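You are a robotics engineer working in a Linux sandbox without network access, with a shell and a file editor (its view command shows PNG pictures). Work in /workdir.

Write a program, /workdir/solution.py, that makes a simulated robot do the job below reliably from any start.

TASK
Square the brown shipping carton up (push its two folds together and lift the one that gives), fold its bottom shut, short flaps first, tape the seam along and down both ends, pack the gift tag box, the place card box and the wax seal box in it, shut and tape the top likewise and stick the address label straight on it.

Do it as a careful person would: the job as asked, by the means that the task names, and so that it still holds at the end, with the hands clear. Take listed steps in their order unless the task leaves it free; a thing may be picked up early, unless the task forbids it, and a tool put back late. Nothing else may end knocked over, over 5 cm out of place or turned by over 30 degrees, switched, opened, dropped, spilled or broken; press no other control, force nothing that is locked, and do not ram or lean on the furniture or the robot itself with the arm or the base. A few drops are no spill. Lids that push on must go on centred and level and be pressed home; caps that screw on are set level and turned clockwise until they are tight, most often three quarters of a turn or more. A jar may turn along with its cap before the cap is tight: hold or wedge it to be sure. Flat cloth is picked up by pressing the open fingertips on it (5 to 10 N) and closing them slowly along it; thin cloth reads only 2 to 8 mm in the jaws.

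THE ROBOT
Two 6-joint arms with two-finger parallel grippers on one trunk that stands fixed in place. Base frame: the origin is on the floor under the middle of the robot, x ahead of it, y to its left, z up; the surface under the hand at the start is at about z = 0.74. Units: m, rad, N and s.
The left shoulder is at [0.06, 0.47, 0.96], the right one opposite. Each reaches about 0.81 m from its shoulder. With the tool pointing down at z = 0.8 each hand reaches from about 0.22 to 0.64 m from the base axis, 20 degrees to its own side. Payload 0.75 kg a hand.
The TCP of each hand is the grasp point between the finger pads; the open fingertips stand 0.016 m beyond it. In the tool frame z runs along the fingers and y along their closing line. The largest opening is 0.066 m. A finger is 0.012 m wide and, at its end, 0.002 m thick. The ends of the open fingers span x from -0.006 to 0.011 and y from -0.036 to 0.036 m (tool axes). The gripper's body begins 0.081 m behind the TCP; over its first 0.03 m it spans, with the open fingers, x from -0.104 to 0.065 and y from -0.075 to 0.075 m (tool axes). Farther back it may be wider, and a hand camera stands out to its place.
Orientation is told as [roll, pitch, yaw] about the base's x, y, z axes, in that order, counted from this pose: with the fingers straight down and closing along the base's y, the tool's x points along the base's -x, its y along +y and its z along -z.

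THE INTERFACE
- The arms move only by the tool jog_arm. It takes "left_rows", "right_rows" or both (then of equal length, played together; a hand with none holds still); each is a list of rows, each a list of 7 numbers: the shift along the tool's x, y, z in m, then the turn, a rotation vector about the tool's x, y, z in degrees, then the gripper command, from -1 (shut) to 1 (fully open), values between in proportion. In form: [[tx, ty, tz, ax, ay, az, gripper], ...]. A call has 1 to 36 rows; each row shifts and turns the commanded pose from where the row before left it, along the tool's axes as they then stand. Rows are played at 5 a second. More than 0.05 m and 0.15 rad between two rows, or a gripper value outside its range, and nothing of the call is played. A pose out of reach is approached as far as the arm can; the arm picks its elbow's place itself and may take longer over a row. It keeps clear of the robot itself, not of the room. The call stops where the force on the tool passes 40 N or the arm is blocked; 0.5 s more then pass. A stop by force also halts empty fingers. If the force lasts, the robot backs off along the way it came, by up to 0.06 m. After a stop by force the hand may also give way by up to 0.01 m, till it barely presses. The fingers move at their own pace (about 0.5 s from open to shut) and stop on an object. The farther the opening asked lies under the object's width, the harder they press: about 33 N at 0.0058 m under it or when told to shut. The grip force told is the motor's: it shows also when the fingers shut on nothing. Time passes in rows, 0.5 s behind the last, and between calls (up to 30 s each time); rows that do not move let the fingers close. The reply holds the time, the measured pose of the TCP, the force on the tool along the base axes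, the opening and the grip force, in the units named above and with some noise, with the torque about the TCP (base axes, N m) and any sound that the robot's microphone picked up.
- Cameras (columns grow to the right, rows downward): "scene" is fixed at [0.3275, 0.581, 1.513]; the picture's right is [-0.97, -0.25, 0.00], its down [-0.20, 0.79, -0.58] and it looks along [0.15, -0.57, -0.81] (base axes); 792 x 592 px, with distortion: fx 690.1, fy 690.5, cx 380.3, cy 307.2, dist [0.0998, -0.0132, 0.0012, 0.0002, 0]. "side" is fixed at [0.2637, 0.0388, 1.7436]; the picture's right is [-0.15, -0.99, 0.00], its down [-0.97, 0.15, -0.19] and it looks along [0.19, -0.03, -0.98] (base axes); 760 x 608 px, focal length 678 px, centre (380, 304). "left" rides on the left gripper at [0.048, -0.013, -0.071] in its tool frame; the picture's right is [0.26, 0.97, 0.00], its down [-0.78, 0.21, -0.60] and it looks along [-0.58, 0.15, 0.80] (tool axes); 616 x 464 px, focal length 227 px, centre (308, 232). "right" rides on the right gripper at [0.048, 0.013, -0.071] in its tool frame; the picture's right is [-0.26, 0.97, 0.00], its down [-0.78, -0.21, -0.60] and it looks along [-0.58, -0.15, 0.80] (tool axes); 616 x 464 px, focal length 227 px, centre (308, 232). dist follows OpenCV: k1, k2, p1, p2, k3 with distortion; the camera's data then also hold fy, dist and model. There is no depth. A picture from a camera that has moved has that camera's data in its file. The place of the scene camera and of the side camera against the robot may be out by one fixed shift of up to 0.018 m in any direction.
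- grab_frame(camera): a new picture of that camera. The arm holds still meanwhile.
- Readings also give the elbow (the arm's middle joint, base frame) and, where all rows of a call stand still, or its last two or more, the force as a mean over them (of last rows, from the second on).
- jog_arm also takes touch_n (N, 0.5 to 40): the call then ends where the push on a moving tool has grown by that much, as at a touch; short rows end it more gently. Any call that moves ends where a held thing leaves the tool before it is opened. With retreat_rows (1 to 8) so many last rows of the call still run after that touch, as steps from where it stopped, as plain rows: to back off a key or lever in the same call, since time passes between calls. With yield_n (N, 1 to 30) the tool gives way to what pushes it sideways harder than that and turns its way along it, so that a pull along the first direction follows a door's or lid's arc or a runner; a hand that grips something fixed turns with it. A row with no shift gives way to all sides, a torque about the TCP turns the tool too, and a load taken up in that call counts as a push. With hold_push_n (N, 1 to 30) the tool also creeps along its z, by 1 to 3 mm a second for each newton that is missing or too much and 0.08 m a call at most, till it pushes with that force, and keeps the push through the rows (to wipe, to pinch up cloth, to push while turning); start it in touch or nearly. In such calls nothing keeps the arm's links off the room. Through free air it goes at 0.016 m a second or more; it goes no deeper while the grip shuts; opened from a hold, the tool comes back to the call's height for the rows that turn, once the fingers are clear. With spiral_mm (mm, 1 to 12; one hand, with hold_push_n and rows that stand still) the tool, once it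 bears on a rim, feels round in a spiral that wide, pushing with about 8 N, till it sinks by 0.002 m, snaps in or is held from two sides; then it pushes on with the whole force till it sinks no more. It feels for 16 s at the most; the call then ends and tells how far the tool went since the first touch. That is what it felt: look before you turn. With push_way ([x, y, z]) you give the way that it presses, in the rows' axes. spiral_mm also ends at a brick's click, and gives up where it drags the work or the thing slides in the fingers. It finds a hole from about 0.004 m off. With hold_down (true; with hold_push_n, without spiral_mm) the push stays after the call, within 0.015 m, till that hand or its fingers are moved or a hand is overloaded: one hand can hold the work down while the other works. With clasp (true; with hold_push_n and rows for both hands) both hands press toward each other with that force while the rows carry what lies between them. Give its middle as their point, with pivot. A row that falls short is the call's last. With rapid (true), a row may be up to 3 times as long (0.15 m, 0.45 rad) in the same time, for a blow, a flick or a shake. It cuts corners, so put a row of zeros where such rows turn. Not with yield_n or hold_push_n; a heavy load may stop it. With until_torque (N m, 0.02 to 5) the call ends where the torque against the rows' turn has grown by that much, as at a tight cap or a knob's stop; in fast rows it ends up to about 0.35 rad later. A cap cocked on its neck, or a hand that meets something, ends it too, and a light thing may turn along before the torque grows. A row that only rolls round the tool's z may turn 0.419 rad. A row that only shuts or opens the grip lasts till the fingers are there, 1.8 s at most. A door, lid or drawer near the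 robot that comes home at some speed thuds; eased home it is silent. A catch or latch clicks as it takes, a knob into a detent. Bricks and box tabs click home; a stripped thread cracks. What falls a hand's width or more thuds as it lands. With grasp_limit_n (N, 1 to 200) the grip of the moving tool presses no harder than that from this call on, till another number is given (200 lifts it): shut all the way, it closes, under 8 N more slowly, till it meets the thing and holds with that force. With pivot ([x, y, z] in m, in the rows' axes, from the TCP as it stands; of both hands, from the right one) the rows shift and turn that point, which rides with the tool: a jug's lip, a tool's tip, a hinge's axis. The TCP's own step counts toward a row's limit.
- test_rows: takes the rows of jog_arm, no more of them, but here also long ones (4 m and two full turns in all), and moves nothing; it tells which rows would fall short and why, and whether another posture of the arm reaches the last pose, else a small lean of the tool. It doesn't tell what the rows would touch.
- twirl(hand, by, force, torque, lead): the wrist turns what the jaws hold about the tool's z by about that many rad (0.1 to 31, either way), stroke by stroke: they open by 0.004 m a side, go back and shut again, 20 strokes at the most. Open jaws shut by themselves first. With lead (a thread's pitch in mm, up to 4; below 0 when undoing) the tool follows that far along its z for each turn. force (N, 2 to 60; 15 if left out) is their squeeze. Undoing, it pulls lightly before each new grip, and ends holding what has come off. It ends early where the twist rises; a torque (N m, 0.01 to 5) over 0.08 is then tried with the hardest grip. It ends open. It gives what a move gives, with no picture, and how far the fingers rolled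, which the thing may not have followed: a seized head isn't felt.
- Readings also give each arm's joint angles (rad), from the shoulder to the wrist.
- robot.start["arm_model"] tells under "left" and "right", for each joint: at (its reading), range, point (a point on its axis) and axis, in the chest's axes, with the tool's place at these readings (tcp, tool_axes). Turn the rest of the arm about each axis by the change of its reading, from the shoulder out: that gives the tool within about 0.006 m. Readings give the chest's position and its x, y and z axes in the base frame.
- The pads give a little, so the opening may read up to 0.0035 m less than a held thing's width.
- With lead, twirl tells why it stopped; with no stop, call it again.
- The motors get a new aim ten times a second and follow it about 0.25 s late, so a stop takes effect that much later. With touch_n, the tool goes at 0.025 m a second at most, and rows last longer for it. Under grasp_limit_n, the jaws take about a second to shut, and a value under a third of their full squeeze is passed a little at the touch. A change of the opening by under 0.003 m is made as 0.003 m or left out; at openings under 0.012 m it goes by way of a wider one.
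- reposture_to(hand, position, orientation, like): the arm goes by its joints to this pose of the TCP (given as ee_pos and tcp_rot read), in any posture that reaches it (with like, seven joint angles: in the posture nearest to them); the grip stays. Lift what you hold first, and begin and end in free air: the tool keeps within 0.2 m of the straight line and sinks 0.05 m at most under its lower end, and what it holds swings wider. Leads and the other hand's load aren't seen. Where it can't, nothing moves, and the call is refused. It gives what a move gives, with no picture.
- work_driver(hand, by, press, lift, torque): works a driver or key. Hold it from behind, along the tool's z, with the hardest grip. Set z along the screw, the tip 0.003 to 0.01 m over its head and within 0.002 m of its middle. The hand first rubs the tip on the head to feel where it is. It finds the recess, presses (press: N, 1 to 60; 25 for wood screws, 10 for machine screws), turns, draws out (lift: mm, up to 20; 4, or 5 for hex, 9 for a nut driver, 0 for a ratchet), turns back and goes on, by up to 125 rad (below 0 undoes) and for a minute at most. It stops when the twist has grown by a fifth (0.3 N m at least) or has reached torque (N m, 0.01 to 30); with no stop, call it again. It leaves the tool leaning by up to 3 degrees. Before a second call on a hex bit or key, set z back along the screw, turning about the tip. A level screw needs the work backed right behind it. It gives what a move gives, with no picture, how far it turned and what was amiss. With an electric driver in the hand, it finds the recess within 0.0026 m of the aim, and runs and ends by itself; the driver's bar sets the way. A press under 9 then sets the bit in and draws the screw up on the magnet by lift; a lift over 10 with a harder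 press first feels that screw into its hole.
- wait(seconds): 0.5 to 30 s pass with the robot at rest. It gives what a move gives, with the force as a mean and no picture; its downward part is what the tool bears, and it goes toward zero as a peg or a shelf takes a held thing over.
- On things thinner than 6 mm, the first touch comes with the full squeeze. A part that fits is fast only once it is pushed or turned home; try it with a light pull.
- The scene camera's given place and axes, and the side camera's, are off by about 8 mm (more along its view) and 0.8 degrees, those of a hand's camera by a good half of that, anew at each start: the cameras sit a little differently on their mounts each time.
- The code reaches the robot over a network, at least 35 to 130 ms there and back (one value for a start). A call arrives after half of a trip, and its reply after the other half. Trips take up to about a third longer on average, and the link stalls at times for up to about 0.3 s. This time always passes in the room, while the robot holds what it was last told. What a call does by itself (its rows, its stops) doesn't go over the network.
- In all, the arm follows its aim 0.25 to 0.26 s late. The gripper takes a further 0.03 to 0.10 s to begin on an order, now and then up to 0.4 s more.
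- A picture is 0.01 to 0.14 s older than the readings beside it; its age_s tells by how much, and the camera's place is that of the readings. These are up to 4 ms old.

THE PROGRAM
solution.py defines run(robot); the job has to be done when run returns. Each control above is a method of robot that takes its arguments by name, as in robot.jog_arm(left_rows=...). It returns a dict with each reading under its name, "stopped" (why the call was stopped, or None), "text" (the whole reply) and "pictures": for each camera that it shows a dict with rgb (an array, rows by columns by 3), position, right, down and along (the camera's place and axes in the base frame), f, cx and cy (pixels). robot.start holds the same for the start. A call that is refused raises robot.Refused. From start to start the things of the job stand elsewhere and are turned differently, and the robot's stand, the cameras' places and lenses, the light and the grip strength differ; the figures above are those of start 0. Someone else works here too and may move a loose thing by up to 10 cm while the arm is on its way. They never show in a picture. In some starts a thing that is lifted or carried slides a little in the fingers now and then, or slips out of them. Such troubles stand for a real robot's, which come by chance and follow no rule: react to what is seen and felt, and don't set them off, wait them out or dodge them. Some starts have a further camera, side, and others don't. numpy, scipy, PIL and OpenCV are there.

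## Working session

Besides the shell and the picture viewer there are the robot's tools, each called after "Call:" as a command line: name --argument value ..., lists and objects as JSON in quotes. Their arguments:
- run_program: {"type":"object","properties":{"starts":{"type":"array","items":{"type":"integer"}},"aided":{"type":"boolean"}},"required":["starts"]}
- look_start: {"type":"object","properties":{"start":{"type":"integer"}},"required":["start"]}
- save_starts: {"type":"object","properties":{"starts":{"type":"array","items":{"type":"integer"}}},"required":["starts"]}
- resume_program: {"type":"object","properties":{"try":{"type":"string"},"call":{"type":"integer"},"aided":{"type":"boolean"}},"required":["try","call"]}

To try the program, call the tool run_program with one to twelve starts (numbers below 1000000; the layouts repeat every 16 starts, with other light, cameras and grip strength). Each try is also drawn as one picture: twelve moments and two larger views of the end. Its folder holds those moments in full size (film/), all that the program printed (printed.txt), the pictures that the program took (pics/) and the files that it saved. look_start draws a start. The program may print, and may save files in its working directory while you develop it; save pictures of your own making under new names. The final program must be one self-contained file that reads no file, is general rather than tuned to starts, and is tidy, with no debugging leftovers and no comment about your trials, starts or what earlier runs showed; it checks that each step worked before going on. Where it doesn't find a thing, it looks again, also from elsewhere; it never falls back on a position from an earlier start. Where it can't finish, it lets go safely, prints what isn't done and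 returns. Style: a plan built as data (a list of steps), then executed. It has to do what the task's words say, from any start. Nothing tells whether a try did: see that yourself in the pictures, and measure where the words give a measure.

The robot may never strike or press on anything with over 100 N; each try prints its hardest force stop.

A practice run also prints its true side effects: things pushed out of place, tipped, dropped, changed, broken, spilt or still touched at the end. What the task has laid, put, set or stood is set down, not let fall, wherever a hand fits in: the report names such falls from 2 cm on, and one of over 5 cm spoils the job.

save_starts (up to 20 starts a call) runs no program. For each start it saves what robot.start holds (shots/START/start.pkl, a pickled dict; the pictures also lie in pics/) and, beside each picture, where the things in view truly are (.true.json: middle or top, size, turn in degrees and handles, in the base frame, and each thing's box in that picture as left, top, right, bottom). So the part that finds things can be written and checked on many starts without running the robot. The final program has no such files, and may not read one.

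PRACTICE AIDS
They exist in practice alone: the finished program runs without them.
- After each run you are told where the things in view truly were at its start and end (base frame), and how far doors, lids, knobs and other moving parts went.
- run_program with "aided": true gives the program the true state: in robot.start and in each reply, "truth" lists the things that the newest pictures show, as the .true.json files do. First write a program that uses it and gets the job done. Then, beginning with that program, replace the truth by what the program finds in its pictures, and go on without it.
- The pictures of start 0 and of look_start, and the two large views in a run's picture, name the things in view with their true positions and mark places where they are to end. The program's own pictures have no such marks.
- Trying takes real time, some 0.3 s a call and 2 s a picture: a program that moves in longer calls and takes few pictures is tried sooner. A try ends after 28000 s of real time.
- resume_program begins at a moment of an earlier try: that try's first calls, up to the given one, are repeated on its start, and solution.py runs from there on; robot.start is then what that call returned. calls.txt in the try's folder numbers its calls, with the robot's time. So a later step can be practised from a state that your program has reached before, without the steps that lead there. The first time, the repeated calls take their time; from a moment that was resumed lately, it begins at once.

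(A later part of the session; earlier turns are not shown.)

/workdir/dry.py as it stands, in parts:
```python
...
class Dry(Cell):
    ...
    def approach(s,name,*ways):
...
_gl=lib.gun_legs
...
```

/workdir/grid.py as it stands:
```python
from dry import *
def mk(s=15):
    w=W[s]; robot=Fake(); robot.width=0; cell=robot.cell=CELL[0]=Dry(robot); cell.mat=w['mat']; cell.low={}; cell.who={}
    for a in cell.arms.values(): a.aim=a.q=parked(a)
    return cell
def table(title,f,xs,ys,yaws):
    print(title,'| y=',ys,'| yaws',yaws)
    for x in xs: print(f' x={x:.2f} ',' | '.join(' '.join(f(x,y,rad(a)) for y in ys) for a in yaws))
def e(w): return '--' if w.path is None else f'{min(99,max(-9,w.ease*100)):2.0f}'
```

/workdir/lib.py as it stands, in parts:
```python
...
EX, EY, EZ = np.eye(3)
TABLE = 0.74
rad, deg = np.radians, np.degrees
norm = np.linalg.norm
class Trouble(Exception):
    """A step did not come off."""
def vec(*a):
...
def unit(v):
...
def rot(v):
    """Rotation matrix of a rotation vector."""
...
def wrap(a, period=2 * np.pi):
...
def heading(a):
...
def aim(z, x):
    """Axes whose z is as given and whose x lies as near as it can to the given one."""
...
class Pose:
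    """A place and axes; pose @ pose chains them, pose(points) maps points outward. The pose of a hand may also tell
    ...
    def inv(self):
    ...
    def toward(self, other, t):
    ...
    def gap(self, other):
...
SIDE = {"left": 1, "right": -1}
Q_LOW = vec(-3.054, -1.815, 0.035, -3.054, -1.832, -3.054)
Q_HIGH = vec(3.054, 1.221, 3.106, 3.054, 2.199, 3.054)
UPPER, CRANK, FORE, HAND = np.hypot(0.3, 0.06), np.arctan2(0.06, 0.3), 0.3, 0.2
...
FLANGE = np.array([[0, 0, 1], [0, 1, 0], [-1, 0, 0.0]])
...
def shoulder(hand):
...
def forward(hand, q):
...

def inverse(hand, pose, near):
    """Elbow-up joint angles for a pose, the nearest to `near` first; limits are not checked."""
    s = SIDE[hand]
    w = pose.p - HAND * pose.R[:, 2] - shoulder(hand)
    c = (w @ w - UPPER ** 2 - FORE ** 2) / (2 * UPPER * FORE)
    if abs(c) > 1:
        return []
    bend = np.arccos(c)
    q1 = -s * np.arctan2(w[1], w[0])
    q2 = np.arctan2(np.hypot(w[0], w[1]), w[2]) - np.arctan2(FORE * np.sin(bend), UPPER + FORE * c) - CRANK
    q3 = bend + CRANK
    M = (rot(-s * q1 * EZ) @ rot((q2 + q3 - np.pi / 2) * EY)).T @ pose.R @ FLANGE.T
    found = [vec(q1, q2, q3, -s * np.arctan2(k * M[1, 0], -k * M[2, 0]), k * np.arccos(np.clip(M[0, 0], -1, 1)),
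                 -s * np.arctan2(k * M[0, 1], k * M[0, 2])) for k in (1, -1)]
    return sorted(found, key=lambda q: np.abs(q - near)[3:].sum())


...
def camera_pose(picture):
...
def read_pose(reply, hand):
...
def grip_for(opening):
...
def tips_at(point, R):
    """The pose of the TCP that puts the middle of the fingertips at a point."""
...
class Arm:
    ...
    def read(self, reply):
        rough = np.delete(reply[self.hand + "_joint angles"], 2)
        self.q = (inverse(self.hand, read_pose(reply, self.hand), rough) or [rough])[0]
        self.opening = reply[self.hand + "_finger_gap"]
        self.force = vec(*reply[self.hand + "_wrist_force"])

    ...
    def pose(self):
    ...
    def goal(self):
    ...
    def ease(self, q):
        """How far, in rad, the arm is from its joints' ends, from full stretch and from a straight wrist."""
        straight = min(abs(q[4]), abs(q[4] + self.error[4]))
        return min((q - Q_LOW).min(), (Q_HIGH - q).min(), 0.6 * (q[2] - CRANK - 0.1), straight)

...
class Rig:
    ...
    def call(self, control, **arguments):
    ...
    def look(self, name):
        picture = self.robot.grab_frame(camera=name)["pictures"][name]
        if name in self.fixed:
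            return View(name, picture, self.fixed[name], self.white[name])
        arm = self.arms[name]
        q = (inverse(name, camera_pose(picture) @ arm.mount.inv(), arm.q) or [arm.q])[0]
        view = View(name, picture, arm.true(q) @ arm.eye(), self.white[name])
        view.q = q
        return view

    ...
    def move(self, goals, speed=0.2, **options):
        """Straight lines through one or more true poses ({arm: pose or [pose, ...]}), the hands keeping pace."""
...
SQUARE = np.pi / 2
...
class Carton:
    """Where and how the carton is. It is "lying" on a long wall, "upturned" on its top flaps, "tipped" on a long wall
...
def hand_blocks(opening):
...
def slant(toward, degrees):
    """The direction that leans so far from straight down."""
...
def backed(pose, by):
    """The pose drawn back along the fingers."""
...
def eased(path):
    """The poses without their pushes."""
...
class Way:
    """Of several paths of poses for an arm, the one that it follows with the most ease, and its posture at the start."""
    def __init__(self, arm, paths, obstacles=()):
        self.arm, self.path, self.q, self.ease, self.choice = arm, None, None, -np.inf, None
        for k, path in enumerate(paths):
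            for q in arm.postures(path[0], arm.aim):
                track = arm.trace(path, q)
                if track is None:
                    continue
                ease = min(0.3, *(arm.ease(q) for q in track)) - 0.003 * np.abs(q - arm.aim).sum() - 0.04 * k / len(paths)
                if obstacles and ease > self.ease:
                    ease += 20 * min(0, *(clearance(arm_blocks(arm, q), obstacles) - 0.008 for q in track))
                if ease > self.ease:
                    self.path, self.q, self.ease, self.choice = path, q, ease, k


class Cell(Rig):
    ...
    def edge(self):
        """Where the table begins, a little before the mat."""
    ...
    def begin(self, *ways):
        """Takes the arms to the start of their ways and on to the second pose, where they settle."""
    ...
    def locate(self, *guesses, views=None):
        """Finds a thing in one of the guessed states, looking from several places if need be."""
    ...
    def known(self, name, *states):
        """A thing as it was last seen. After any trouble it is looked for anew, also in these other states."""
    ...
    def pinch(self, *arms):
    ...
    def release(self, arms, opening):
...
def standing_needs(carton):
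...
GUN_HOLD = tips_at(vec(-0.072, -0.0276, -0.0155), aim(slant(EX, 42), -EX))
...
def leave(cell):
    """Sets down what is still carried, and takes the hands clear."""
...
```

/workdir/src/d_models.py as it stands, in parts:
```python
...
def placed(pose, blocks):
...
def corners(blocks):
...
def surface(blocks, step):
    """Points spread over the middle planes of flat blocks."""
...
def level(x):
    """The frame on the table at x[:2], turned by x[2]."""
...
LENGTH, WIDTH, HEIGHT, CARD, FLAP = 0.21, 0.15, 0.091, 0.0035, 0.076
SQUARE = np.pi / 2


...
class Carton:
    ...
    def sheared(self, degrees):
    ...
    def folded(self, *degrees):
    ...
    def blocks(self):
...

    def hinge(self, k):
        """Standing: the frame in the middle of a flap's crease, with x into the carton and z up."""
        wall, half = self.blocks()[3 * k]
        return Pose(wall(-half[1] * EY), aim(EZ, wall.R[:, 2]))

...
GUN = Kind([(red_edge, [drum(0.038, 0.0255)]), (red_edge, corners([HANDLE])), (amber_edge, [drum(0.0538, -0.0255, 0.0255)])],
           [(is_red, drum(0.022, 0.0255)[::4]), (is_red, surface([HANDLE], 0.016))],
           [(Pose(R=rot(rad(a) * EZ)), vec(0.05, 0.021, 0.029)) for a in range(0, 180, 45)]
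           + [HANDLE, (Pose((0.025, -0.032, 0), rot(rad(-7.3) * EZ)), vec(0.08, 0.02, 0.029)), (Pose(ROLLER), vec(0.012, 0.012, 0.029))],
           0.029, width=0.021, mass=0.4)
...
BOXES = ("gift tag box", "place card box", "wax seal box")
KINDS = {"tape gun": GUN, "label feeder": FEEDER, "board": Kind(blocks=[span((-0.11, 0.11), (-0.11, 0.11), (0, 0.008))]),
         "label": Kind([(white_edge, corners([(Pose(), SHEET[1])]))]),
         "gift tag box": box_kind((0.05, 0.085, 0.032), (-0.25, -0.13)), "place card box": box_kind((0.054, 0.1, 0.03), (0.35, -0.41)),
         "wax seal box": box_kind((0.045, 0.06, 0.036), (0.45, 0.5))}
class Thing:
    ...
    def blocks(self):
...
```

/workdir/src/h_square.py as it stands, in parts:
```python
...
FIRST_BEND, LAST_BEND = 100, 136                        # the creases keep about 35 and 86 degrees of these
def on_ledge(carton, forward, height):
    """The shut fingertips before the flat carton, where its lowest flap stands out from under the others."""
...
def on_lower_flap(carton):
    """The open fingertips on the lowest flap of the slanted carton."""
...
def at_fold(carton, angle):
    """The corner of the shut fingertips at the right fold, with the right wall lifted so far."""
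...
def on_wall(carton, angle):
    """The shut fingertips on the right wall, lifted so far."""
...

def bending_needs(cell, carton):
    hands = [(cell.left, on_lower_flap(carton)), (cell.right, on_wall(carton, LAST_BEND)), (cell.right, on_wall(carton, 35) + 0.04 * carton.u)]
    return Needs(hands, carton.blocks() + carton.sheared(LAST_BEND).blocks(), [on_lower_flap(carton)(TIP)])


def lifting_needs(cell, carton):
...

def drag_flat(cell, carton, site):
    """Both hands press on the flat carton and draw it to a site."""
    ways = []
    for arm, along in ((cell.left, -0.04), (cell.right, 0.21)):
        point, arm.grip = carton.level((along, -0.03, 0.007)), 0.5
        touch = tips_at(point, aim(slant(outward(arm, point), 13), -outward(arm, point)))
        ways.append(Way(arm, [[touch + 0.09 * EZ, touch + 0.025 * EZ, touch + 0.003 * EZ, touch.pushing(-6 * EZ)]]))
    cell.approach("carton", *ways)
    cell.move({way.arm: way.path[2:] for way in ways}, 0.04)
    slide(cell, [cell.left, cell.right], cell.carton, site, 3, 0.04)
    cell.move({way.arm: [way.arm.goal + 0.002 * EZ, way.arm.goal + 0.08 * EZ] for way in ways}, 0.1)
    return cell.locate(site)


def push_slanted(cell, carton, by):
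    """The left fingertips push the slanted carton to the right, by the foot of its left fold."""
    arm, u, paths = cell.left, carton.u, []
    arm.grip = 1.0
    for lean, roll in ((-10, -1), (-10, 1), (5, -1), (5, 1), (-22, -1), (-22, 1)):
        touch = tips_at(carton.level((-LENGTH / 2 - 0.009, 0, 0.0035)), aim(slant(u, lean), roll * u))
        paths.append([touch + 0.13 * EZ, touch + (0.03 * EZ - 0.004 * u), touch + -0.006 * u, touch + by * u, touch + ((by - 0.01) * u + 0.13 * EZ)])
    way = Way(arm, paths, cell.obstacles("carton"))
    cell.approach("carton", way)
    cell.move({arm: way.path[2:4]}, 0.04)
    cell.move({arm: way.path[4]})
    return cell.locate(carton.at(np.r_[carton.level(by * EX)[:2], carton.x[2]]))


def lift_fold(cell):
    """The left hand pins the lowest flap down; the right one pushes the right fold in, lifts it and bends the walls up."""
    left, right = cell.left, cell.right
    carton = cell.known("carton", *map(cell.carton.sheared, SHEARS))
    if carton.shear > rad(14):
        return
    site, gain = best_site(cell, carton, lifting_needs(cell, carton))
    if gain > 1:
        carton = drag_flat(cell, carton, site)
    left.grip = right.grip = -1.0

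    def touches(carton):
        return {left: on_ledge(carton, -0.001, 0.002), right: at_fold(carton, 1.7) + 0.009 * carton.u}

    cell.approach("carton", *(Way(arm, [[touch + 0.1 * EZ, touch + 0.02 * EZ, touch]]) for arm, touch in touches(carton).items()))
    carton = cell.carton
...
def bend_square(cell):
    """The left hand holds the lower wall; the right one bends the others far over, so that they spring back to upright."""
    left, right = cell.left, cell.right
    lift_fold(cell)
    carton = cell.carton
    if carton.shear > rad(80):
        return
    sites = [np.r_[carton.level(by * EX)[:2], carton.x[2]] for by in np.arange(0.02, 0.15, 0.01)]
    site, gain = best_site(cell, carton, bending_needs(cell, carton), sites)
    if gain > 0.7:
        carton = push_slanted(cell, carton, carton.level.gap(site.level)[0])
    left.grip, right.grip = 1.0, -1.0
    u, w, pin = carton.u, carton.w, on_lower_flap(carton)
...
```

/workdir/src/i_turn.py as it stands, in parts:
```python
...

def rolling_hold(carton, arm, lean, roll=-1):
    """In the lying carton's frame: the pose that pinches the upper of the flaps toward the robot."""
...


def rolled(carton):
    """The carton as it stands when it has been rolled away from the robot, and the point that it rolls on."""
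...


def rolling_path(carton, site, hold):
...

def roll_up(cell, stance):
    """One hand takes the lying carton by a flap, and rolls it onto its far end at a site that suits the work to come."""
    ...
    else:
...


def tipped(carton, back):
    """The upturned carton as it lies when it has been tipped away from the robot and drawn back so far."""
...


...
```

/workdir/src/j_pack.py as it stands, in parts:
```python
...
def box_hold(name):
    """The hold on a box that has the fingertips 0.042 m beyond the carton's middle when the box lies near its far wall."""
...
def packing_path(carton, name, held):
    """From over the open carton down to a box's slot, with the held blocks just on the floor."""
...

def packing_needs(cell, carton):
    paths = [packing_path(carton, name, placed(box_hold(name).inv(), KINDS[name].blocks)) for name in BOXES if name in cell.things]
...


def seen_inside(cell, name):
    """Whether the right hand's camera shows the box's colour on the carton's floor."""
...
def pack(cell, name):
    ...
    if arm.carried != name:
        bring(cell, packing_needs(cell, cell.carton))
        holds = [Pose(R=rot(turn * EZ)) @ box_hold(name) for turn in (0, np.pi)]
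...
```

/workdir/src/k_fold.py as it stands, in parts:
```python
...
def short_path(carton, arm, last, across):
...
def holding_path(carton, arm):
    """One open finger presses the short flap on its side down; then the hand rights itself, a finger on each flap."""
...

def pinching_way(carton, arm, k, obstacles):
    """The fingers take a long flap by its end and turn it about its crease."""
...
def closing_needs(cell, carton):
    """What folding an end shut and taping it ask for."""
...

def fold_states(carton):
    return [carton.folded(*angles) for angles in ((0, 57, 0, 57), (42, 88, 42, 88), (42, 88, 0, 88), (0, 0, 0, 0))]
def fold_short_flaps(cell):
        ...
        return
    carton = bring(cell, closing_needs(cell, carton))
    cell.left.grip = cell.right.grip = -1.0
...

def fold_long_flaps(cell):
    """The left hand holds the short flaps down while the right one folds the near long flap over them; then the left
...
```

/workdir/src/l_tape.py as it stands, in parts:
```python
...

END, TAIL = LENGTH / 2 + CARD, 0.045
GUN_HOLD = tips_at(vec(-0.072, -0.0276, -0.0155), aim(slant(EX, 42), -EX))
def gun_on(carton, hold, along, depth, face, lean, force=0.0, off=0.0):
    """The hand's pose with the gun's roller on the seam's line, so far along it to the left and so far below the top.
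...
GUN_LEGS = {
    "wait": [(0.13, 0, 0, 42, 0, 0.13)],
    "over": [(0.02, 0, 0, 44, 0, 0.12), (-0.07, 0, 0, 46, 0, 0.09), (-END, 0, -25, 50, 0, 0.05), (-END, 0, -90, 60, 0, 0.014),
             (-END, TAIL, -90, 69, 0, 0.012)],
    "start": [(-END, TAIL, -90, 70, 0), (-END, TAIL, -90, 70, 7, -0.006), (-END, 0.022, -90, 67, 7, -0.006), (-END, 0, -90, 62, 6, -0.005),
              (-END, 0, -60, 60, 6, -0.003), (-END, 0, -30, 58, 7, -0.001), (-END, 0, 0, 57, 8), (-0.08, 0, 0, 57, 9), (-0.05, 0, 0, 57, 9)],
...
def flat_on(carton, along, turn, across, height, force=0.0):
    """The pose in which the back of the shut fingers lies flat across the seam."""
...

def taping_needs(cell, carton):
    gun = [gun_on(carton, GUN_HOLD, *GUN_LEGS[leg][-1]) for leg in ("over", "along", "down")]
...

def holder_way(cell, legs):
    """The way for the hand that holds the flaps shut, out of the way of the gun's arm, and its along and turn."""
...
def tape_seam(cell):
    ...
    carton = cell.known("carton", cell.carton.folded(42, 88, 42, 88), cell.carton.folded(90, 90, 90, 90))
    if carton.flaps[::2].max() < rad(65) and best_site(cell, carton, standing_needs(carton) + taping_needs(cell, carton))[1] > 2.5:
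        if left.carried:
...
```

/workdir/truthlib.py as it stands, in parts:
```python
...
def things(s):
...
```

View /workdir/start0/pics/000_side.png

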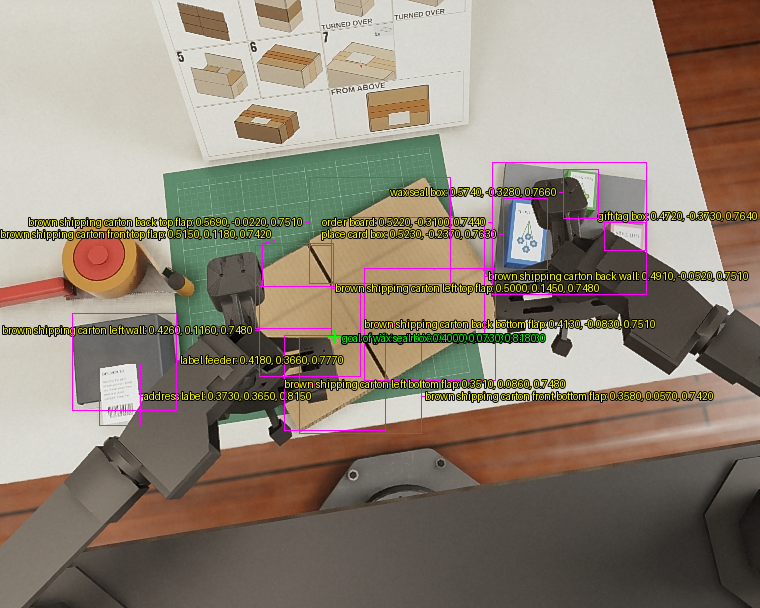

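```bash
cd /workdir && cp -r src bak/src_068 && python3 - <<'E'
import re
def sub(f,a,b,n=1):
    s=open(f).read(); assert s.count(a)>=1,(f,a); s=s.replace(a,b) if n==0 else s.replace(a,b,n); open(f,'w').write(s)
s=open('src/a_geo.py').read(); i=s.index('def inverse(')
s=s[:i]+'''def solutions(hand, p, R):
    """The two elbow-up sets of joint angles for places and axes of the TCP; the arm is stretched for those out of reach."""
    s, w = SIDE[hand], p - HAND * R[..., 2] - shoulder(hand)
    bend = np.arccos(np.clip(((w * w).sum(-1) - UPPER ** 2 - FORE ** 2) / (2 * UPPER * FORE), -1, 1))
    turn = np.arctan2(w[..., 1], w[..., 0])
    upper = np.arctan2(np.hypot(w[..., 0], w[..., 1]), w[..., 2]) - np.arctan2(FORE * np.sin(bend), UPPER + FORE * np.cos(bend))
    out, up = np.sin(upper + bend), np.cos(upper + bend)
    x, y, z = np.moveaxis(R @ FLANGE.T, (-2, -1), (0, 1))
    radial, across = x * np.cos(turn) + y * np.sin(turn), y * np.cos(turn) - x * np.sin(turn)
    along, over = radial * out + z * up, z * out - radial * up
    return np.array([np.stack([-s * turn, upper - CRANK, bend + CRANK, -s * np.arctan2(k * across[0], -k * over[0]),
                               k * np.arccos(np.clip(along[0], -1, 1)), -s * np.arctan2(k * along[1], k * along[2])], -1) for k in (1, -1)])


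def inverse(hand, pose, near):
    """The joint angles for a pose, the nearest to `near` first; limits are not checked."""
    return sorted(solutions(hand, pose.p, pose.R), key=lambda q: np.abs(q - near)[3:].sum())


'''
open('src/a_geo.py','w').write(s)
sub('src/c_rig.py','self.q = (inverse(self.hand, read_pose(reply, self.hand), rough) or [rough])[0]','self.q = inverse(self.hand, read_pose(reply, self.hand), rough)[0]')
sub('src/c_rig.py','q = (inverse(name, camera_pose(picture) @ arm.mount.inv(), arm.q) or [arm.q])[0]','q = inverse(name, camera_pose(picture) @ arm.mount.inv(), arm.q)[0]')
sub('src/c_rig.py','''        straight = min(abs(q[4]), abs(q[4] + self.error[4]))
        return min((q - Q_LOW).min(), (Q_HIGH - q).min(), 0.6 * (q[2] - CRANK - 0.1), straight)''','''        ends = np.minimum(q - Q_LOW, Q_HIGH - q).min(-1)
        return np.min([ends, 0.6 * (q[..., 2] - CRANK - 0.1), np.abs(q[..., 4]), np.abs(q[..., 4] + self.error[4])], 0)''')
sub('src/f_cell.py','ease = min(0.3, *(arm.ease(q) for q in track))','ease = min(0.3, *arm.ease(np.array(track)))')
E
./mk && cat > t.py <<'E'
from lib import *
import time
r=np.random.default_rng(0); worst=0
for h in SIDE:
    Q=Q_LOW+(Q_HIGH-Q_LOW)*r.random((200,6)); Q[:,2]=0.3+2*r.random(200); Q[:,1]=r.uniform(-0.4,1,200); Q[:,0]*=0.5
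    P=[forward(h,q) for q in Q]; t=time.time()
    worst=max(worst,max(np.abs(inverse(h,p,q)[0]-q).max() for p,q in zip(P,Q))); print((time.time()-t)/200)
    S=solutions(h,np.array([p.p for p in P]).reshape(20,10,3),np.array([p.R for p in P]).reshape(20,10,3,3)); print(S.shape,np.abs(S.reshape(2,200,6)-Q).max(-1).min(0).max())
print(worst)
E
python3 t.py
```

```text
5.380630493164063e-05
(2, 20, 10, 6) 3.141592653589794
5.2639245986938476e-05
(2, 20, 10, 6) 3.141592653589799
3.4502578700533695
```

```bash
cd /workdir && cat > t.py <<'E'
from lib import *
r=np.random.default_rng(0)
for h in SIDE:
    Q=Q_LOW+(Q_HIGH-Q_LOW)*r.random((200,6)); Q[:,2]=0.3+1.6*r.random(200); Q[:,1]=r.uniform(-0.3,0.8,200); Q[:,0]*=0.5
    P=[forward(h,q) for q in Q]
    print(max(np.abs(inverse(h,p,q)[0]-q).max() for p,q in zip(P,Q)))
E
python3 t.py
cat > t.py <<'E'
from grid import *
cell=mk(); cell.things={}
def f(x,y,a):
    c=Carton(ST,np.r_[x,y,a,SQUARE]); return f'{min(9.9,lib._gl(c,cell.left,GUN_HOLD)[1] if 0 else _gl(c,cell.left,GUN_HOLD)[1]):3.1f}'
from dry import _gl
for ST in ('upturned','upright'):
    table(ST,f,[0.36,0.42,0.48],[-0.08,-0.04,0,0.04,0.08,0.12],[-95,-85,-75,-65])
E
time OMP_NUM_THREADS=1 python3 t.py
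```

```text
3.1415926535897913
1.2434497875801753e-14
upturned | y= [-0.08, -0.04, 0, 0.04, 0.08, 0.12] | yaws [-95, -85, -75, -65]
 x=0.36  1.8 0.8 1.1 1.4 1.7 2.8 | 2.8 1.6 0.7 1.0 1.1 1.5 | 3.8 2.6 1.3 0.4 0.5 0.7 | 7.2 3.3 2.2 0.9 0.3 0.3
 x=0.42  2.4 1.3 1.1 1.4 1.8 2.1 | 3.2 2.1 1.0 0.9 1.2 1.6 | 9.9 3.0 1.9 0.8 0.8 1.0 | 9.9 4.1 2.8 1.7 0.5 0.4
 x=0.48  7.2 2.2 1.2 1.6 1.9 2.3 | 9.2 2.6 1.6 1.0 1.2 1.5 | 9.9 9.3 2.6 1.5 0.8 1.0 | 9.9 9.9 3.6 2.5 1.4 0.6
upright | y= [-0.08, -0.04, 0, 0.04, 0.08, 0.12] | yaws [-95, -85, -75, -65]
 x=0.36  1.6 1.3 1.4 1.6 1.9 2.5 | 2.3 1.0 1.0 1.1 1.2 1.7 | 3.2 1.9 0.6 0.5 0.9 1.9 | 4.1 2.7 1.5 0.4 0.4 1.0
 x=0.42  1.7 1.0 1.3 4.8 2.1 1.8 | 2.7 1.5 1.5 1.2 1.3 1.8 | 3.8 2.5 1.3 0.8 0.9 1.1 | 9.2 3.3 2.2 0.9 0.4 0.6
 x=0.48  2.8 1.5 1.4 4.7 2.0 2.0 | 8.8 2.2 1.3 1.1 2.0 9.9 | 9.9 3.2 2.1 1.2 1.6 1.1 | 9.9 9.0 3.0 1.8 0.7 0.8
real	0m34.232s
user	0m34.150s
sys	0m0.071s
```

```bash
cd /workdir && cat > src/g_site.py <<'E'
# ---------------------------------------------------------------- where the carton should be

REACH = 0.585                                           # how far from the shoulder a wrist works well
DETOUR = 1.2                                            # what it costs to have the carton moved once more


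def lack(margin, wanted):
    """A cost that is 0 while a margin is as wide as wanted, and 1 when it is used up."""
    return np.maximum(0, 1 - margin / wanted) ** 2


def site_costs(cell, carton, sites, hands=(), blocks=()):
    """How badly each site (x, y, yaw) suits some work, which is told for the carton where it is: the carton has to be on
    the table, the hands ([(arm, pose)]) at ease, and all of them and the further blocks clear of the other things."""
    turns = Rotation.from_euler("z", sites[:, 2:] - carton.x[2]).as_matrix()

    def moved(points, which=slice(None)):
        return (np.reshape(points, (-1, 3)) - carton.x[:3] * (1, 1, 0)) @ turns[which].swapaxes(1, 2) + sites[which, None] * (1, 1, 0)

    cost = lack(moved(carton.feet())[..., 0].min(1) - cell.edge, 0.015)
    for arm in {arm for arm, _ in hands}:
        poses = [pose for other, pose in hands if other is arm]
        places, axes = moved([pose.p for pose in poses]) - arm.error[6:9], turns[:, None] @ [pose.R for pose in poses]
        cost += lack(REACH - norm(places - HAND * axes[..., 2] - shoulder(arm.hand), axis=-1).max(1), 0.02)
        cost += lack(arm.ease(solutions(arm.hand, places, axes) - arm.error[:6]).max(0).min(1) - 0.1, 0.12)
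    grippers = [block for _, pose in hands for block in placed(pose, hand_blocks(0.03))]
    points = np.vstack([surface([*carton.blocks(), *blocks], 0.04), *corners(grippers)])
    points, room, obstacles = points[points[:, 2] < TABLE + 0.11], np.full(len(sites), -0.03), cell.obstacles("carton")
    for some in np.array_split(np.flatnonzero(cost < cost.min() + 5), 20):
        there = moved(points, some)
        room[some] = np.min([(np.abs((there - pose.p) @ pose.R) - half).max(-1).min(-1) for pose, half in obstacles], 0)
    return cost + lack(room, 0.018)


def best_site(cell, carton, needs, wishes=(), sites=None):
    """The carton at the best site, and how much better that is than where it is. The needs, and the wishes of later
    work, are functions that give the costs of sites."""
    if sites is None:
        axes = np.arange(cell.edge + 0.04, 0.6, 0.014), np.arange(-0.2, 0.26, 0.014), rad(np.arange(-105, -54, 5))
        sites = np.stack(np.meshgrid(*axes), -1).reshape(-1, 3)
    sites = np.vstack([sites, carton.x[:3]])
    costs = 2 * norm(sites[:, :2] - carton.x[:2], axis=1) + 0.5 * np.abs(wrap(sites[:, 2] - carton.x[2]))
    costs += sum(need(cell, carton, sites) for need in needs) + sum(np.minimum(DETOUR, wish(cell, carton, sites)) for wish in wishes)
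    return carton.at(sites[costs.argmin()]), costs[-1] - costs.min()


def holding(*hands):
    """The need to keep these holds ((arm, pose)) on the carton."""
    return lambda cell, carton, sites: site_costs(cell, carton, sites, hands)


def slide(cell, arms, carton, site, lead=0.0, speed=0.05):
    """The hands, as they hold the carton, take it over the table to a site."""
    distance, turn = carton.level.gap(site.level)
    steps = np.linspace(0, 1, int(max(distance / 0.02, turn / 0.1)) + 2)[1:]
    paths = {arm: [carton.level.toward(site.level, t) @ carton.level.inv() @ arm.goal for t in steps] for arm in arms}
    cell.move({arm: [pose.pushing(arm.push + lead * unit(path[-1].p - arm.goal.p)) for pose in path] for arm, path in paths.items()}, speed)
    cell.things["carton"] = site
E
python3 - <<'E'
def sub(f,a,b):
    s=open(f).read(); assert s.count(a)==1,(f,a,s.count(a)); open(f,'w').write(s.replace(a,b))
def between(f,a,b,new):
    s=open(f).read(); i=s.index(a); j=s.index(b,i) if b else len(s); open(f,'w').write(s[:i]+new+s[j:])
sub('src/d_models.py','''    def hinge(self, k):''','''    def feet(self):
        """The points on its near side that have to be over the table."""
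        return self.level([(k * 0.07, {"lying": -0.125, "tipped": -0.09}.get(self.stance, -0.06), 0) for k in (-1, 1)])

    def hinge(self, k):''')
f='src/h_square.py'
between(f,'def bending_needs','def drag_flat','''def by_fold(carton, lean, roll):
    """The open fingertips beside the foot of the left fold."""
    return tips_at(carton.level((-LENGTH / 2 - 0.009, 0, 0.0035)), aim(slant(carton.u, lean), roll * carton.u))


def pushed(sites, by):
    """The sites that lie so far to the right along the carton."""
    return sites + by * np.column_stack([np.cos(sites[:, 2]), np.sin(sites[:, 2]), 0 * sites[:, 2]])


def bending_costs(cell, carton, sites):
    pin = on_lower_flap(carton)
    hands = [(cell.left, pin), (cell.left, pin + (0.02 * EZ - 0.03 * carton.w)),
             (cell.right, on_wall(carton, LAST_BEND)), (cell.right, on_wall(carton, 35) + 0.04 * carton.u)]
    return site_costs(cell, carton, sites, hands + rolling_hands(cell, carton.sheared(86)), carton.sheared(LAST_BEND).blocks())


def lifting_costs(cell, carton, sites):
    """The costs of lifting the fold, and of bending the carton square there or after a push to the right."""
    hands = [(cell.left, on_ledge(carton, 0, 0.005)), (cell.right, at_fold(carton, 2) + 0.008 * carton.u),
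             (cell.right, at_fold(carton, 45)), (cell.right, on_wall(carton, FIRST_BEND))]
    slanted = carton.sheared(35)
    push = DETOUR + site_costs(cell, slanted, sites, [(cell.left, by_fold(carton, -10, -1))])
    bending = [bending_costs(cell, slanted, pushed(sites, by)) + push * (by > 0) for by in (0, 0.04, 0.08, 0.12)]
    return site_costs(cell, carton, sites, hands, carton.sheared(FIRST_BEND).blocks()) + np.min(bending, 0)


''')
sub(f,'''        touch = tips_at(carton.level((-LENGTH / 2 - 0.009, 0, 0.0035)), aim(slant(u, lean), roll * u))
''','''        touch = by_fold(carton, lean, roll)
''')
sub(f,'best_site(cell, carton, lifting_needs(cell, carton))\n    if gain > 1:','best_site(cell, carton, [lifting_costs])\n    if gain > 1:')
sub(f,'''    sites = [np.r_[carton.level(by * EX)[:2], carton.x[2]] for by in np.arange(0.02, 0.15, 0.01)]
    site, gain = best_site(cell, carton, bending_needs(cell, carton), sites)
''','''    site, gain = best_site(cell, carton, [bending_costs], sites=pushed(carton.x[None, :3], np.arange(0.02, 0.15, 0.01)[:, None]))
''')
f='src/i_turn.py'
between(f,'def rolling_hold','def rolled','''def rolling_hold(carton, lean=25):
    """In the lying carton's frame: the pose in which the left hand pinches the upper of the flaps toward the robot."""
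    point = vec(WIDTH * np.cos(carton.shear) - 0.018, 0.026 - HEIGHT / 2 - FLAP, WIDTH * np.sin(carton.shear) + CARD / 2)
    return tips_at(point, aim(heading(rad(90 - lean)), -EX))


''')
between(f,'def roll_up','def tipped','''def rolling_hands(cell, carton):
    """The left hand's poses as it begins to roll the lying carton."""
    path = rolling_path(carton, rolled(carton)[0], rolling_hold(carton))
    return [(cell.left, path[k]) for k in (1, 2, 5)]


def roll_up(cell, stance):
    """The left hand takes the lying carton by a flap, and rolls it onto its far end at a site that suits the work to come."""
    arm, carton = cell.left, cell.carton
    if carton.stance != stance:
        carton = cell.known("carton", rolled(carton)[0])
    if carton.stance == stance:
        return
    standing = rolled(carton)[0]
    work = [packing_costs] * (stance == "upright") + [closing_costs, taping_costs]
    site = best_site(cell, standing, [holding((arm, standing.pose @ rolling_hold(carton))), work[0]], work[1:])[0]
    arm.grip = 0.2
    way = Way(arm, [rolling_path(carton, site, rolling_hold(carton, lean)) for lean in (25, 33, 15, 41)], cell.obstacles("carton"))
    cell.approach("carton", way)
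    cell.move({arm: way.path[2]}, 0.08)
    cell.pinch(arm)
    cell.move({arm: way.path[3:-1]}, 0.1)
    cell.release([arm], 0.04)
    cell.move({arm: way.path[-1]}, 0.1)
    cell.things["carton"] = site
    if cell.locate(site, carton).stance != stance:
        raise Trouble("the carton has not stayed standing")


''')
between(f,'def tipped','',r'''def tipped(carton):
    """The upturned carton as it lies when it has been tipped away from the robot."""
    middle = carton.level((WIDTH / 2 * np.cos(carton.shear), WIDTH / 2 + CARD + FLAP + HEIGHT / 2, 0))
    return Carton("tipped", np.r_[middle[:2], carton.x[2], np.pi - carton.shear])


def tipping_path(carton, site, arm):
    """The shut fingertips press on an end wall, at its upper near corner, and go round the carton's far foot, which they
    draw over the table so that the carton comes to lie at the site."""
    first = carton.level @ Pose((WIDTH / 2 + CARD) * EY)
    last = site.level @ tipped(carton).level.inv() @ first

    def at(angle, force=0.0, off=0.0):
        foot = first.toward(last, np.clip((angle - 8) / 52, 0, 1)) @ Pose(R=rot(-rad(angle) * EX))
        point, inward = foot((-arm.side * (END + off) - 0.057 / np.tan(carton.shear), 0.015 - WIDTH, 0.15)), arm.side * foot.R[:, 0]
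        return tips_at(point, aim(slant(inward, 80), foot.R[:, 1])).pushing(force * inward)

    return ([at(0, off=0.04) + 0.09 * EZ, at(0, off=0.02), at(0)] + [at(angle, 8) for angle in range(0, 91, 5)]
            + [at(90), at(90, off=0.025), at(90, off=0.04) + 0.1 * EZ])


def tip_over(cell):
    """Both hands clasp the taped carton by its ends and tip it onto its far wall."""
    carton, arms = cell.carton, (cell.left, cell.right)
    if carton.stance == "upturned":
        carton = cell.known("carton", tipped(carton))
    if carton.stance == "tipped":
        return
    lying = tipped(carton)
    hands = [(arm, pose) for arm in arms for pose in tipping_path(carton, lying, arm)[-10::4]]
    site = best_site(cell, lying, [holding(*hands, *rolling_hands(cell, lying))])[0]
    cell.left.grip = cell.right.grip = -1.0
    ways = [Way(arm, [tipping_path(carton, site, arm)]) for arm in arms]
    cell.approach("carton", *ways)
    for first, last, speed in ((2, 4, 0.04), (4, -2, 0.08), (-2, None, 0.15)):
        cell.move({way.arm: way.path[first:last] for way in ways}, speed)
    carton, cell.things["carton"] = cell.carton, site
    if cell.locate(site, carton).stance != "tipped":
        raise Trouble("the carton has not tipped over")


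def short_flap_hold(carton, arm, lean=20, roll=-1):
    """The pose that pinches the short flap on the hand's side from its free edge."""
    flap = carton.hinge(2 + arm.side) @ Pose(R=rot(carton.flaps[2 + arm.side] * EY))
    z = carton.w * np.sin(rad(lean)) - flap.R[:, 2] * np.cos(rad(lean))
    return tips_at(flap((FLAP - 0.022) * EZ), aim(z, roll * carton.w))


def bring(cell, need, *wishes):
    """If the open carton stands badly for some work, both hands take it by its short flaps and slide it to a better site."""
    carton, arms = cell.carton, (cell.left, cell.right)
    if need(cell, carton, carton.x[None, :3])[0] < DETOUR:
        return carton
    site, gain = best_site(cell, carton, [need, holding(*((arm, short_flap_hold(carton, arm)) for arm in arms))], wishes)
    if gain < DETOUR:
        return carton
    ways, shift = [], site.level @ carton.level.inv()
    for arm in arms:
        arm.grip = grip_for(0.035)
        holds = [short_flap_hold(carton, arm, *how) for how in ((20, -1), (20, 1), (32, -1), (5, -1), (-12, -1))]
        ways.append(Way(arm, [[backed(hold, 0.07), backed(hold, 0.04), hold, shift @ hold, backed(shift @ hold, 0.06)] for hold in holds]))
    cell.approach("carton", *ways)
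    cell.move({way.arm: way.path[2] for way in ways}, 0.06)
    cell.pinch(*arms)
    cell.move({way.arm: way.path[2].pushing(EZ) for way in ways})
    slide(cell, arms, cell.carton, site, 1.5)
    cell.move({arm: eased([arm.goal]) for arm in arms})
    cell.release(arms, 0.03)
    cell.move({arm: backed(arm.goal, 0.06) for arm in arms}, 0.1)
    return cell.locate(cell.carton)


''')
sub('src/d_models.py','SQUARE = np.pi / 2\n','END, SQUARE = LENGTH / 2 + CARD, np.pi / 2\n')
f='src/j_pack.py'
between(f,'def packing_needs','def seen_inside','''def packing_costs(cell, carton, sites):
    paths = [packing_path(carton, name, placed(box_hold(name).inv(), KINDS[name].blocks)) for name in BOXES if name in cell.things]
    return site_costs(cell, carton, sites, [(cell.right, pose) for path in paths for pose in path[1::2]])


''')
sub(f,'bring(cell, packing_needs(cell, cell.carton))','bring(cell, packing_costs)')
f='src/l_tape.py'
sub(f,'END, TAIL = LENGTH / 2 + CARD, 0.045','TAIL = 0.045')
between(f,'def taping_needs','def holder_way','''def taping_costs(cell, carton, sites):
    """The farther the seam is from the left shoulder, the more it has to be turned off the line from there."""
    x, y = (sites[:, :2] - shoulder("left")[:2]).T
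    distance = np.hypot(x, y)
    askew = deg(sites[:, 2] - np.arctan2(y, x)) + 28 + 225 * (distance - 0.56)
    gun = [gun_on(carton, GUN_HOLD, *GUN_LEGS[leg][-1]) @ GUN_HOLD.inv() for leg in ("over", "down")]
    hands = [(cell.right, flat_on(carton, 0.035, 0, across, 0)) for across in (0.014, -0.042)]
    cost = site_costs(cell, carton.folded(90, 90, 90, 90), sites, hands, [block for pose in gun for block in placed(pose, GUN.blocks)])
    return cost + (askew / np.where(askew > 0, 8, 16)) ** 2 + lack(0.625 - distance, 0.04) + lack(sites[:, 0] - 0.35, 0.05)


''')
sub(f,"best_site(cell, carton, standing_needs(carton) + taping_needs(cell, carton))[1] > 2.5","best_site(cell, carton, [taping_costs])[1] > 2 * DETOUR")
f='src/k_fold.py'
between(f,'def pinching_way','def fold_states','''def long_flap_hold(carton, arm, k, angle, lean=65, roll=-1):
    """The pose that pinches a long flap, folded so far, by its end on the hand's side."""
    inward, flap = arm.side * carton.u, carton.hinge(k) @ Pose(R=rot(rad(angle) * EY))
    z = inward * np.sin(rad(lean)) - flap.R[:, 2] * np.cos(rad(lean))
    return tips_at(flap(0.048 * EZ) - 0.076 * inward, aim(z, roll * flap.R[:, 2]))


def pinching_way(cell, arm, k):
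    """The fingers take a long flap by its end, turn it about its crease and let it come back half way."""
    carton, paths, arm.grip = cell.carton, [], grip_for(0.03)
    angles = np.linspace(min(deg(carton.flaps[k]), 50), 78, 9)
    for how in ((65, -1), (65, 1), (75, -1), (75, 1)):
        start, *poses = (long_flap_hold(carton, arm, k, angle, *how) for angle in (*angles, 68, 58, 48))
        pushing = [pose.pushing(-(3 + angle / 25) * EZ) for pose, angle in zip(poses, angles[1:])]
        paths.append([backed(start, 0.045) + 0.03 * EZ, backed(start, 0.045), start] + pushing + poses[-3:])
    return Way(arm, paths, cell.obstacles("carton"))


def folding_costs(cell, carton, sites, holder, helper):
    """The costs of shutting an end with one hand as the holder of the short flaps."""
    hands = [(holder, pose) for pose in holding_path(carton, holder)[-3:-1]]
    hands += [(arm, pose) for arm in (holder, helper) for pose in short_path(carton, arm, 100, 0)[1::5]]
    hands += [(arm, long_flap_hold(carton, arm, k, angle)) for arm, k in ((helper, 0), (holder, 2)) for angle in (0, 78)]
    return site_costs(cell, carton, sites, hands)


def closing_costs(cell, carton, sites):
    return np.minimum(folding_costs(cell, carton, sites, cell.left, cell.right), folding_costs(cell, carton, sites, cell.right, cell.left))


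''')
sub(f,'bring(cell, closing_needs(cell, carton))','bring(cell, closing_costs, taping_costs)')
between(f,'def fold_long_flaps','','''def hold_short_flaps(cell, holder, helper):
    """Both hands press the short flaps down, and the holder takes both over. Returns the path by which it is to leave."""
    carton, holder.grip, helper.grip = cell.carton, 1.0, -1.0
    hold, press = Way(holder, [holding_path(carton, holder)]), Way(helper, [short_path(carton, helper, 93, -0.02)])
    cell.approach("carton", hold, press)
    cell.move({holder: hold.path[2:-4], helper: press.path[2:]}, 0.08)
    cell.move({holder: hold.path[-4:-2]}, 0.05)
    cell.move({helper: [helper.goal + 0.01 * EZ, helper.goal + (0.07 * EZ - 0.06 * helper.side * carton.u)]}, 0.1)
    return hold.path[-2:]


def turn_long_flap(cell, way):
    cell.move({way.arm: way.path[2]}, 0.08)
    cell.pinch(way.arm)
    cell.move({way.arm: way.path[3:-3]}, 0.1)


def fold_long_flaps(cell):
    """One hand holds the short flaps down while the other folds the near long flap over them; then it folds the far flap.
    With both flaps in their fingers, the hands slide the carton to a better site for taping if there is need."""
    carton, arms = cell.known("carton", *fold_states(cell.carton)), (cell.left, cell.right)
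    holder, helper = min(arms, arms[::-1], key=lambda pair: folding_costs(cell, carton, carton.x[None, :3], *pair)[0])
    if carton.flaps[1::2].min() < rad(80) or carton.flaps[0] < rad(25):
        leaving = hold_short_flaps(cell, holder, helper)
        near = pinching_way(cell, helper, 0)
        cell.begin(near)
        turn_long_flap(cell, near)
        cell.move({holder: leaving}, 0.1)
    else:
        near = pinching_way(cell, helper, 0)
        cell.approach("carton", near)
        turn_long_flap(cell, near)
    cell.things["carton"] = cell.carton.folded(78, 88, deg(cell.carton.flaps[2]), 88)
    far = pinching_way(cell, holder, 2)
    cell.begin(far)
    turn_long_flap(cell, far)
    cell.call("wait", seconds=5)
    cell.move({way.arm: way.path[-3:] for way in (near, far)}, 0.1)
    carton = cell.things["carton"] = cell.carton.folded(42, 88, 42, 88)
    site, gain = best_site(cell, carton, [taping_costs, holding(*((arm, arm.goal) for arm in arms))])
    if gain > 0.6:
        slide(cell, arms, carton, site, 2)
    cell.release(arms, 0.02)
    cell.move({arm: backed(arm.goal, 0.05) for arm in arms}, 0.1)
    flaps = cell.locate(cell.carton, *fold_states(cell.carton)[::2]).flaps
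    if flaps[::2].min() < rad(25) or flaps[1::2].min() < rad(78):
        raise Trouble("the long flaps have not stayed over the short ones")


''')
E
./mk && time OMP_NUM_THREADS=1 python3 dry.py 2>&1 | cut -c1-900
```

```text
#0 t=562 p=173 cpu=15 2:lift_fold(0.48,0.11,-100)+slide  | 4:roll_up(0.41,0.04,-80)  | 6:fold_long_ arms=1[l3/r2 move:1738] | 7:tape_seam obst=-5[l9/tape  release:1586] arms=0[l18/r8 approach:1885] | 9:roll_up(0.38,-0.02,-90)  | 14:fold_long_(0.42,0.01,-85)+slide arms=1[l6/r7 move:1738] | 15:tape_seam obst=-5[l9/tape  release:1586] arms=-3[l18/r8 approach:1885]
#1 t=168 p=52 cpu=4 3:bend_squar(0.52,0.12,-104)+push0.08  | 4:roll_up(0.46,0.11,-90)  | 6:fold_long_(0.47,0.05,-80)+slide arms=1[l3/r2 move:1738] | 7:tape_seam  FAIL the work is out of reach @begin:1093<approach:1101<approach:25<take:1566
#2 t=557 p=173 cpu=13 3:bend_squar(0.51,0.05,-82)+push0.09 obst=-0[l3/label move:1353] | 4:roll_up(0.43,0.05,-80)  | 6:fold_long_ arms=1[l3/r2 move:1738] | 7:tape_seam arms=0[l18/r8 approach:1885] | 9:roll_up(0.41,-0.03,-80)  | 14:fold_long_(0.43,0.01,-85)+slide arms=1[l6/r7 move:1738] | 15:tape_seam arms=-3[l17/r8 approach:1885]
#3 t=564 p=173 cpu=15 2:lift_fold(0.47,0.09,-80)+slide  | 4:roll_up(0.41,0.04,-80)  | 6:fold_long_ arms=1[l3/r2 move:1738] | 7:tape_seam obst=-1[l9/tape  release:1586] arms=0[l18/r8 approach:1885] | 9:roll_up(0.37,-0.00,-90)  | 14:fold_long_(0.42,0.01,-85)+slide arms=6[l8/r3 move:1738] | 15:tape_seam obst=-1[l9/tape  release:1586] arms=-3[l18/r8 approach:1885] | 16:stick_labe body=-6[ approach:1972]
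#4 t=569 p=173 cpu=16 2:lift_fold(0.48,0.15,-100)+slide  | 4:roll_up(0.41,0.04,-80) q3l=36[ move:1467] | 6:fold_long_ arms=1[l3/r2 move:1738] | 7:tape_seam obst=-5[l9/tape  release:1586] arms=0[l18/r8 approach:1885] | 9:roll_up(0.35,0.01,-90)  | 14:fold_long_(0.42,-0.00,-90)+slide arms=6[l8/r3 move:1738] | 15:tape_seam obst=-5[l9/tape  release:1586] arms=5[l10/r12 glide:1896] | 16:stick_labe body=-22[ approach:1972]
#5 t=564 p=173 cpu=16 2:lift_fold(0.47,0.09,-100)+slide  | 4:roll_up(0.41,0.04,-80)  | 6:fold_long_ arms=1[l3/r2 move:1738] | 7:tape_seam obst=-5[l9/tape  release:1586] arms=0[l18/r8 approach:1885] | 9:roll_up(0.38,-0.02,-90)  | 14:fold_long_(0.43,0.01,-85)+slide arms=1[l6/r7 move:1738] | 15:tape_seam obst=-5[l9/tape  release:1586] arms=-3[l17/r8 approach:1885] | 16:stick_labe body=-6[ move:1973]
#6 t=572 p=173 cpu=17 2:lift_fold(0.47,-0.02,-90)+slide  | 4:roll_up(0.38,0.01,-85)  | 6:fold_long_ arms=1[l3/r2 move:1738] | 7:tape_seam obst=-5[l9/tape  release:1586] arms=-19[l18/r8 approach:1885] | 9:roll_up(0.36,-0.03,-95)  | 14:fold_long_(0.43,-0.00,-90)+slide arms=1[l6/r7 move:1738] | 15:tape_seam obst=-5[l9/tape  release:1586] arms=5[l10/r12 glide:1896] | 16:stick_labe body=-11[ approach:1972]
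#7 t=562 p=173 cpu=16 2:lift_fold(0.47,0.08,-100)+slide  | 4:roll_up(0.40,0.04,-80)  | 6:fold_long_ arms=1[l3/r2 move:1738] | 7:tape_seam obst=-5[l9/tape  release:1586] arms=0[l18/r8 approach:1885] | 9:roll_up(0.39,-0.02,-90)  | 14:fold_long_(0.43,0.01,-85)+slide arms=1[l6/r7 move:1738] | 15:tape_seam obst=-5[l9/tape  release:1586] arms=-3[l17/r8 approach:1885] | 16:stick_labe body=-6[ move:1973]
#8 t=7 p=4 cpu=4 2:lift_fold(0.41,-0.04,-82)+slide  FAIL a hand can't follow its path @move:547<slide:1272<h:47<drag_flat:1339
#9 t=573 p=173 cpu=17 2:lift_fold(0.50,0.04,-85)+slide  | 4:roll_up(0.40,0.04,-80)  | 6:fold_long_ arms=1[l3/r2 move:1738] | 7:tape_seam obst=-5[l9/tape  release:1586] arms=0[l18/r8 approach:1885] | 9:roll_up(0.33,-0.03,-85)  | 14:fold_long_(0.42,-0.03,-95)+slide arms=6[l8/r3 move:1738] | 15:tape_seam obst=-5[l9/tape  release:1586] arms=1[l18/r8 approach:1885] | 16:stick_labe body=-6[ move:1973]
#10 t=563 p=173 cpu=15 2:lift_fold(0.51,0.07,-100)+slide obst=3[r3/place move:1374] | 4:roll_up(0.42,0.04,-80)  | 6:fold_long_ arms=1[l3/r2 move:1738] | 7:tape_seam obst=-5[l9/tape  release:1586] arms=0[l18/r8 approach:1885] | 9:roll_up(0.39,-0.02,-90)  | 14:fold_long_(0.43,0.01,-85)+slide obst=-1[l11/label move:1745] arms=1[l6/r7 move:1738] | 15:tape_seam obst=-5[l9/tape  release:1586] arms=-3[l18/r8 approach:1885] | 16:stick_labe body=-6[ move:1973]
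#11 t=560 p=173 cpu=13 3:bend_squar(0.48,0.02,-99)+push0.04 q3l=40[ move:1354] obst=2[l3/label move:1353] | 4:roll_up(0.43,0.05,-80)  | 6:fold_long_ arms=1[l3/r2 move:1738] | 7:tape_seam arms=0[l18/r8 approach:1885] | 9:roll_up(0.43,-0.03,-75)  | 14:fold_long_(0.43,0.01,-85)+slide arms=1[l6/r7 move:1738] | 15:tape_seam arms=-3[l17/r8 approach:1885]
#12 t=563 p=173 cpu=18 2:lift_fold(0.50,0.07,-85)+slide  | 4:roll_up(0.42,0.04,-80)  | 6:fold_long_ arms=1[l3/r2 move:1738] | 7:tape_seam obst=-5[l9/tape  release:1586] arms=0[l18/r8 approach:1885] | 9:roll_up(0.39,-0.02,-90)  | 14:fold_long_(0.43,0.01,-85)+slide arms=1[l6/r7 move:1738] | 15:tape_seam obst=-5[l9/tape  release:1586] arms=-3[l18/r8 approach:1885] | 16:stick_labe body=-22[ move:1973]
#13 t=551 p=165 cpu=14 2:lift_fold obst=-1[r7/place move:1374] | 4:roll_up(0.41,0.04,-80)  | 6:fold_long_ arms=1[l3/r2 move:1738] | 7:tape_seam obst=-5[l9/tape  release:1586] arms=0[l18/r8 approach:1885] | 9:roll_up(0.36,-0.00,-90)  | 14:fold_long_(0.42,-0.00,-90)+slide arms=6[l8/r3 move:1738] | 15:tape_seam obst=-5[l9/tape  release:1586] arms=4[l10/r12 glide:1896]
#14 t=575 p=173 cpu=15 2:lift_fold(0.55,0.02,-90)+slide  | 4:roll_up(0.41,0.04,-80)  | 6:fold_long_ arms=1[l3/r2 move:1738] | 7:tape_seam obst=-5[l9/tape  release:1586] arms=0[l18/r8 approach:1885] | 9:roll_up(0.39,-0.00,-75)  | 14:fold_long_(0.41,-0.02,-95)+slide obst=-1[l11/label move:1745] arms=1[l6/r7 move:1738] | 15:tape_seam obst=-5[l9/tape  release:1586] arms=-1[l10/r12 glide:1896]
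#15 t=569 p=173 cpu=15 2:lift_fold(0.49,-0.00,-105)+slide  | 4:roll_up(0.41,0.04,-80)  | 6:fold_long_ arms=1[l3/r2 move:1738] | 7:tape_seam obst=-5[l9/tape  release:1586] arms=0[l18/r8 approach:1885] | 9:roll_up(0.40,-0.02,-75)  | 14:fold_long_(0.42,-0.02,-90)+slide obst=2[l11/label move:1745] arms=1[l6/r7 move:1738] | 15:tape_seam obst=-5[l9/tape  release:1586] arms=-3[l18/r8 approach:1885]
real	1m54.987s
user	3m41.858s
sys	0m1.581s
```

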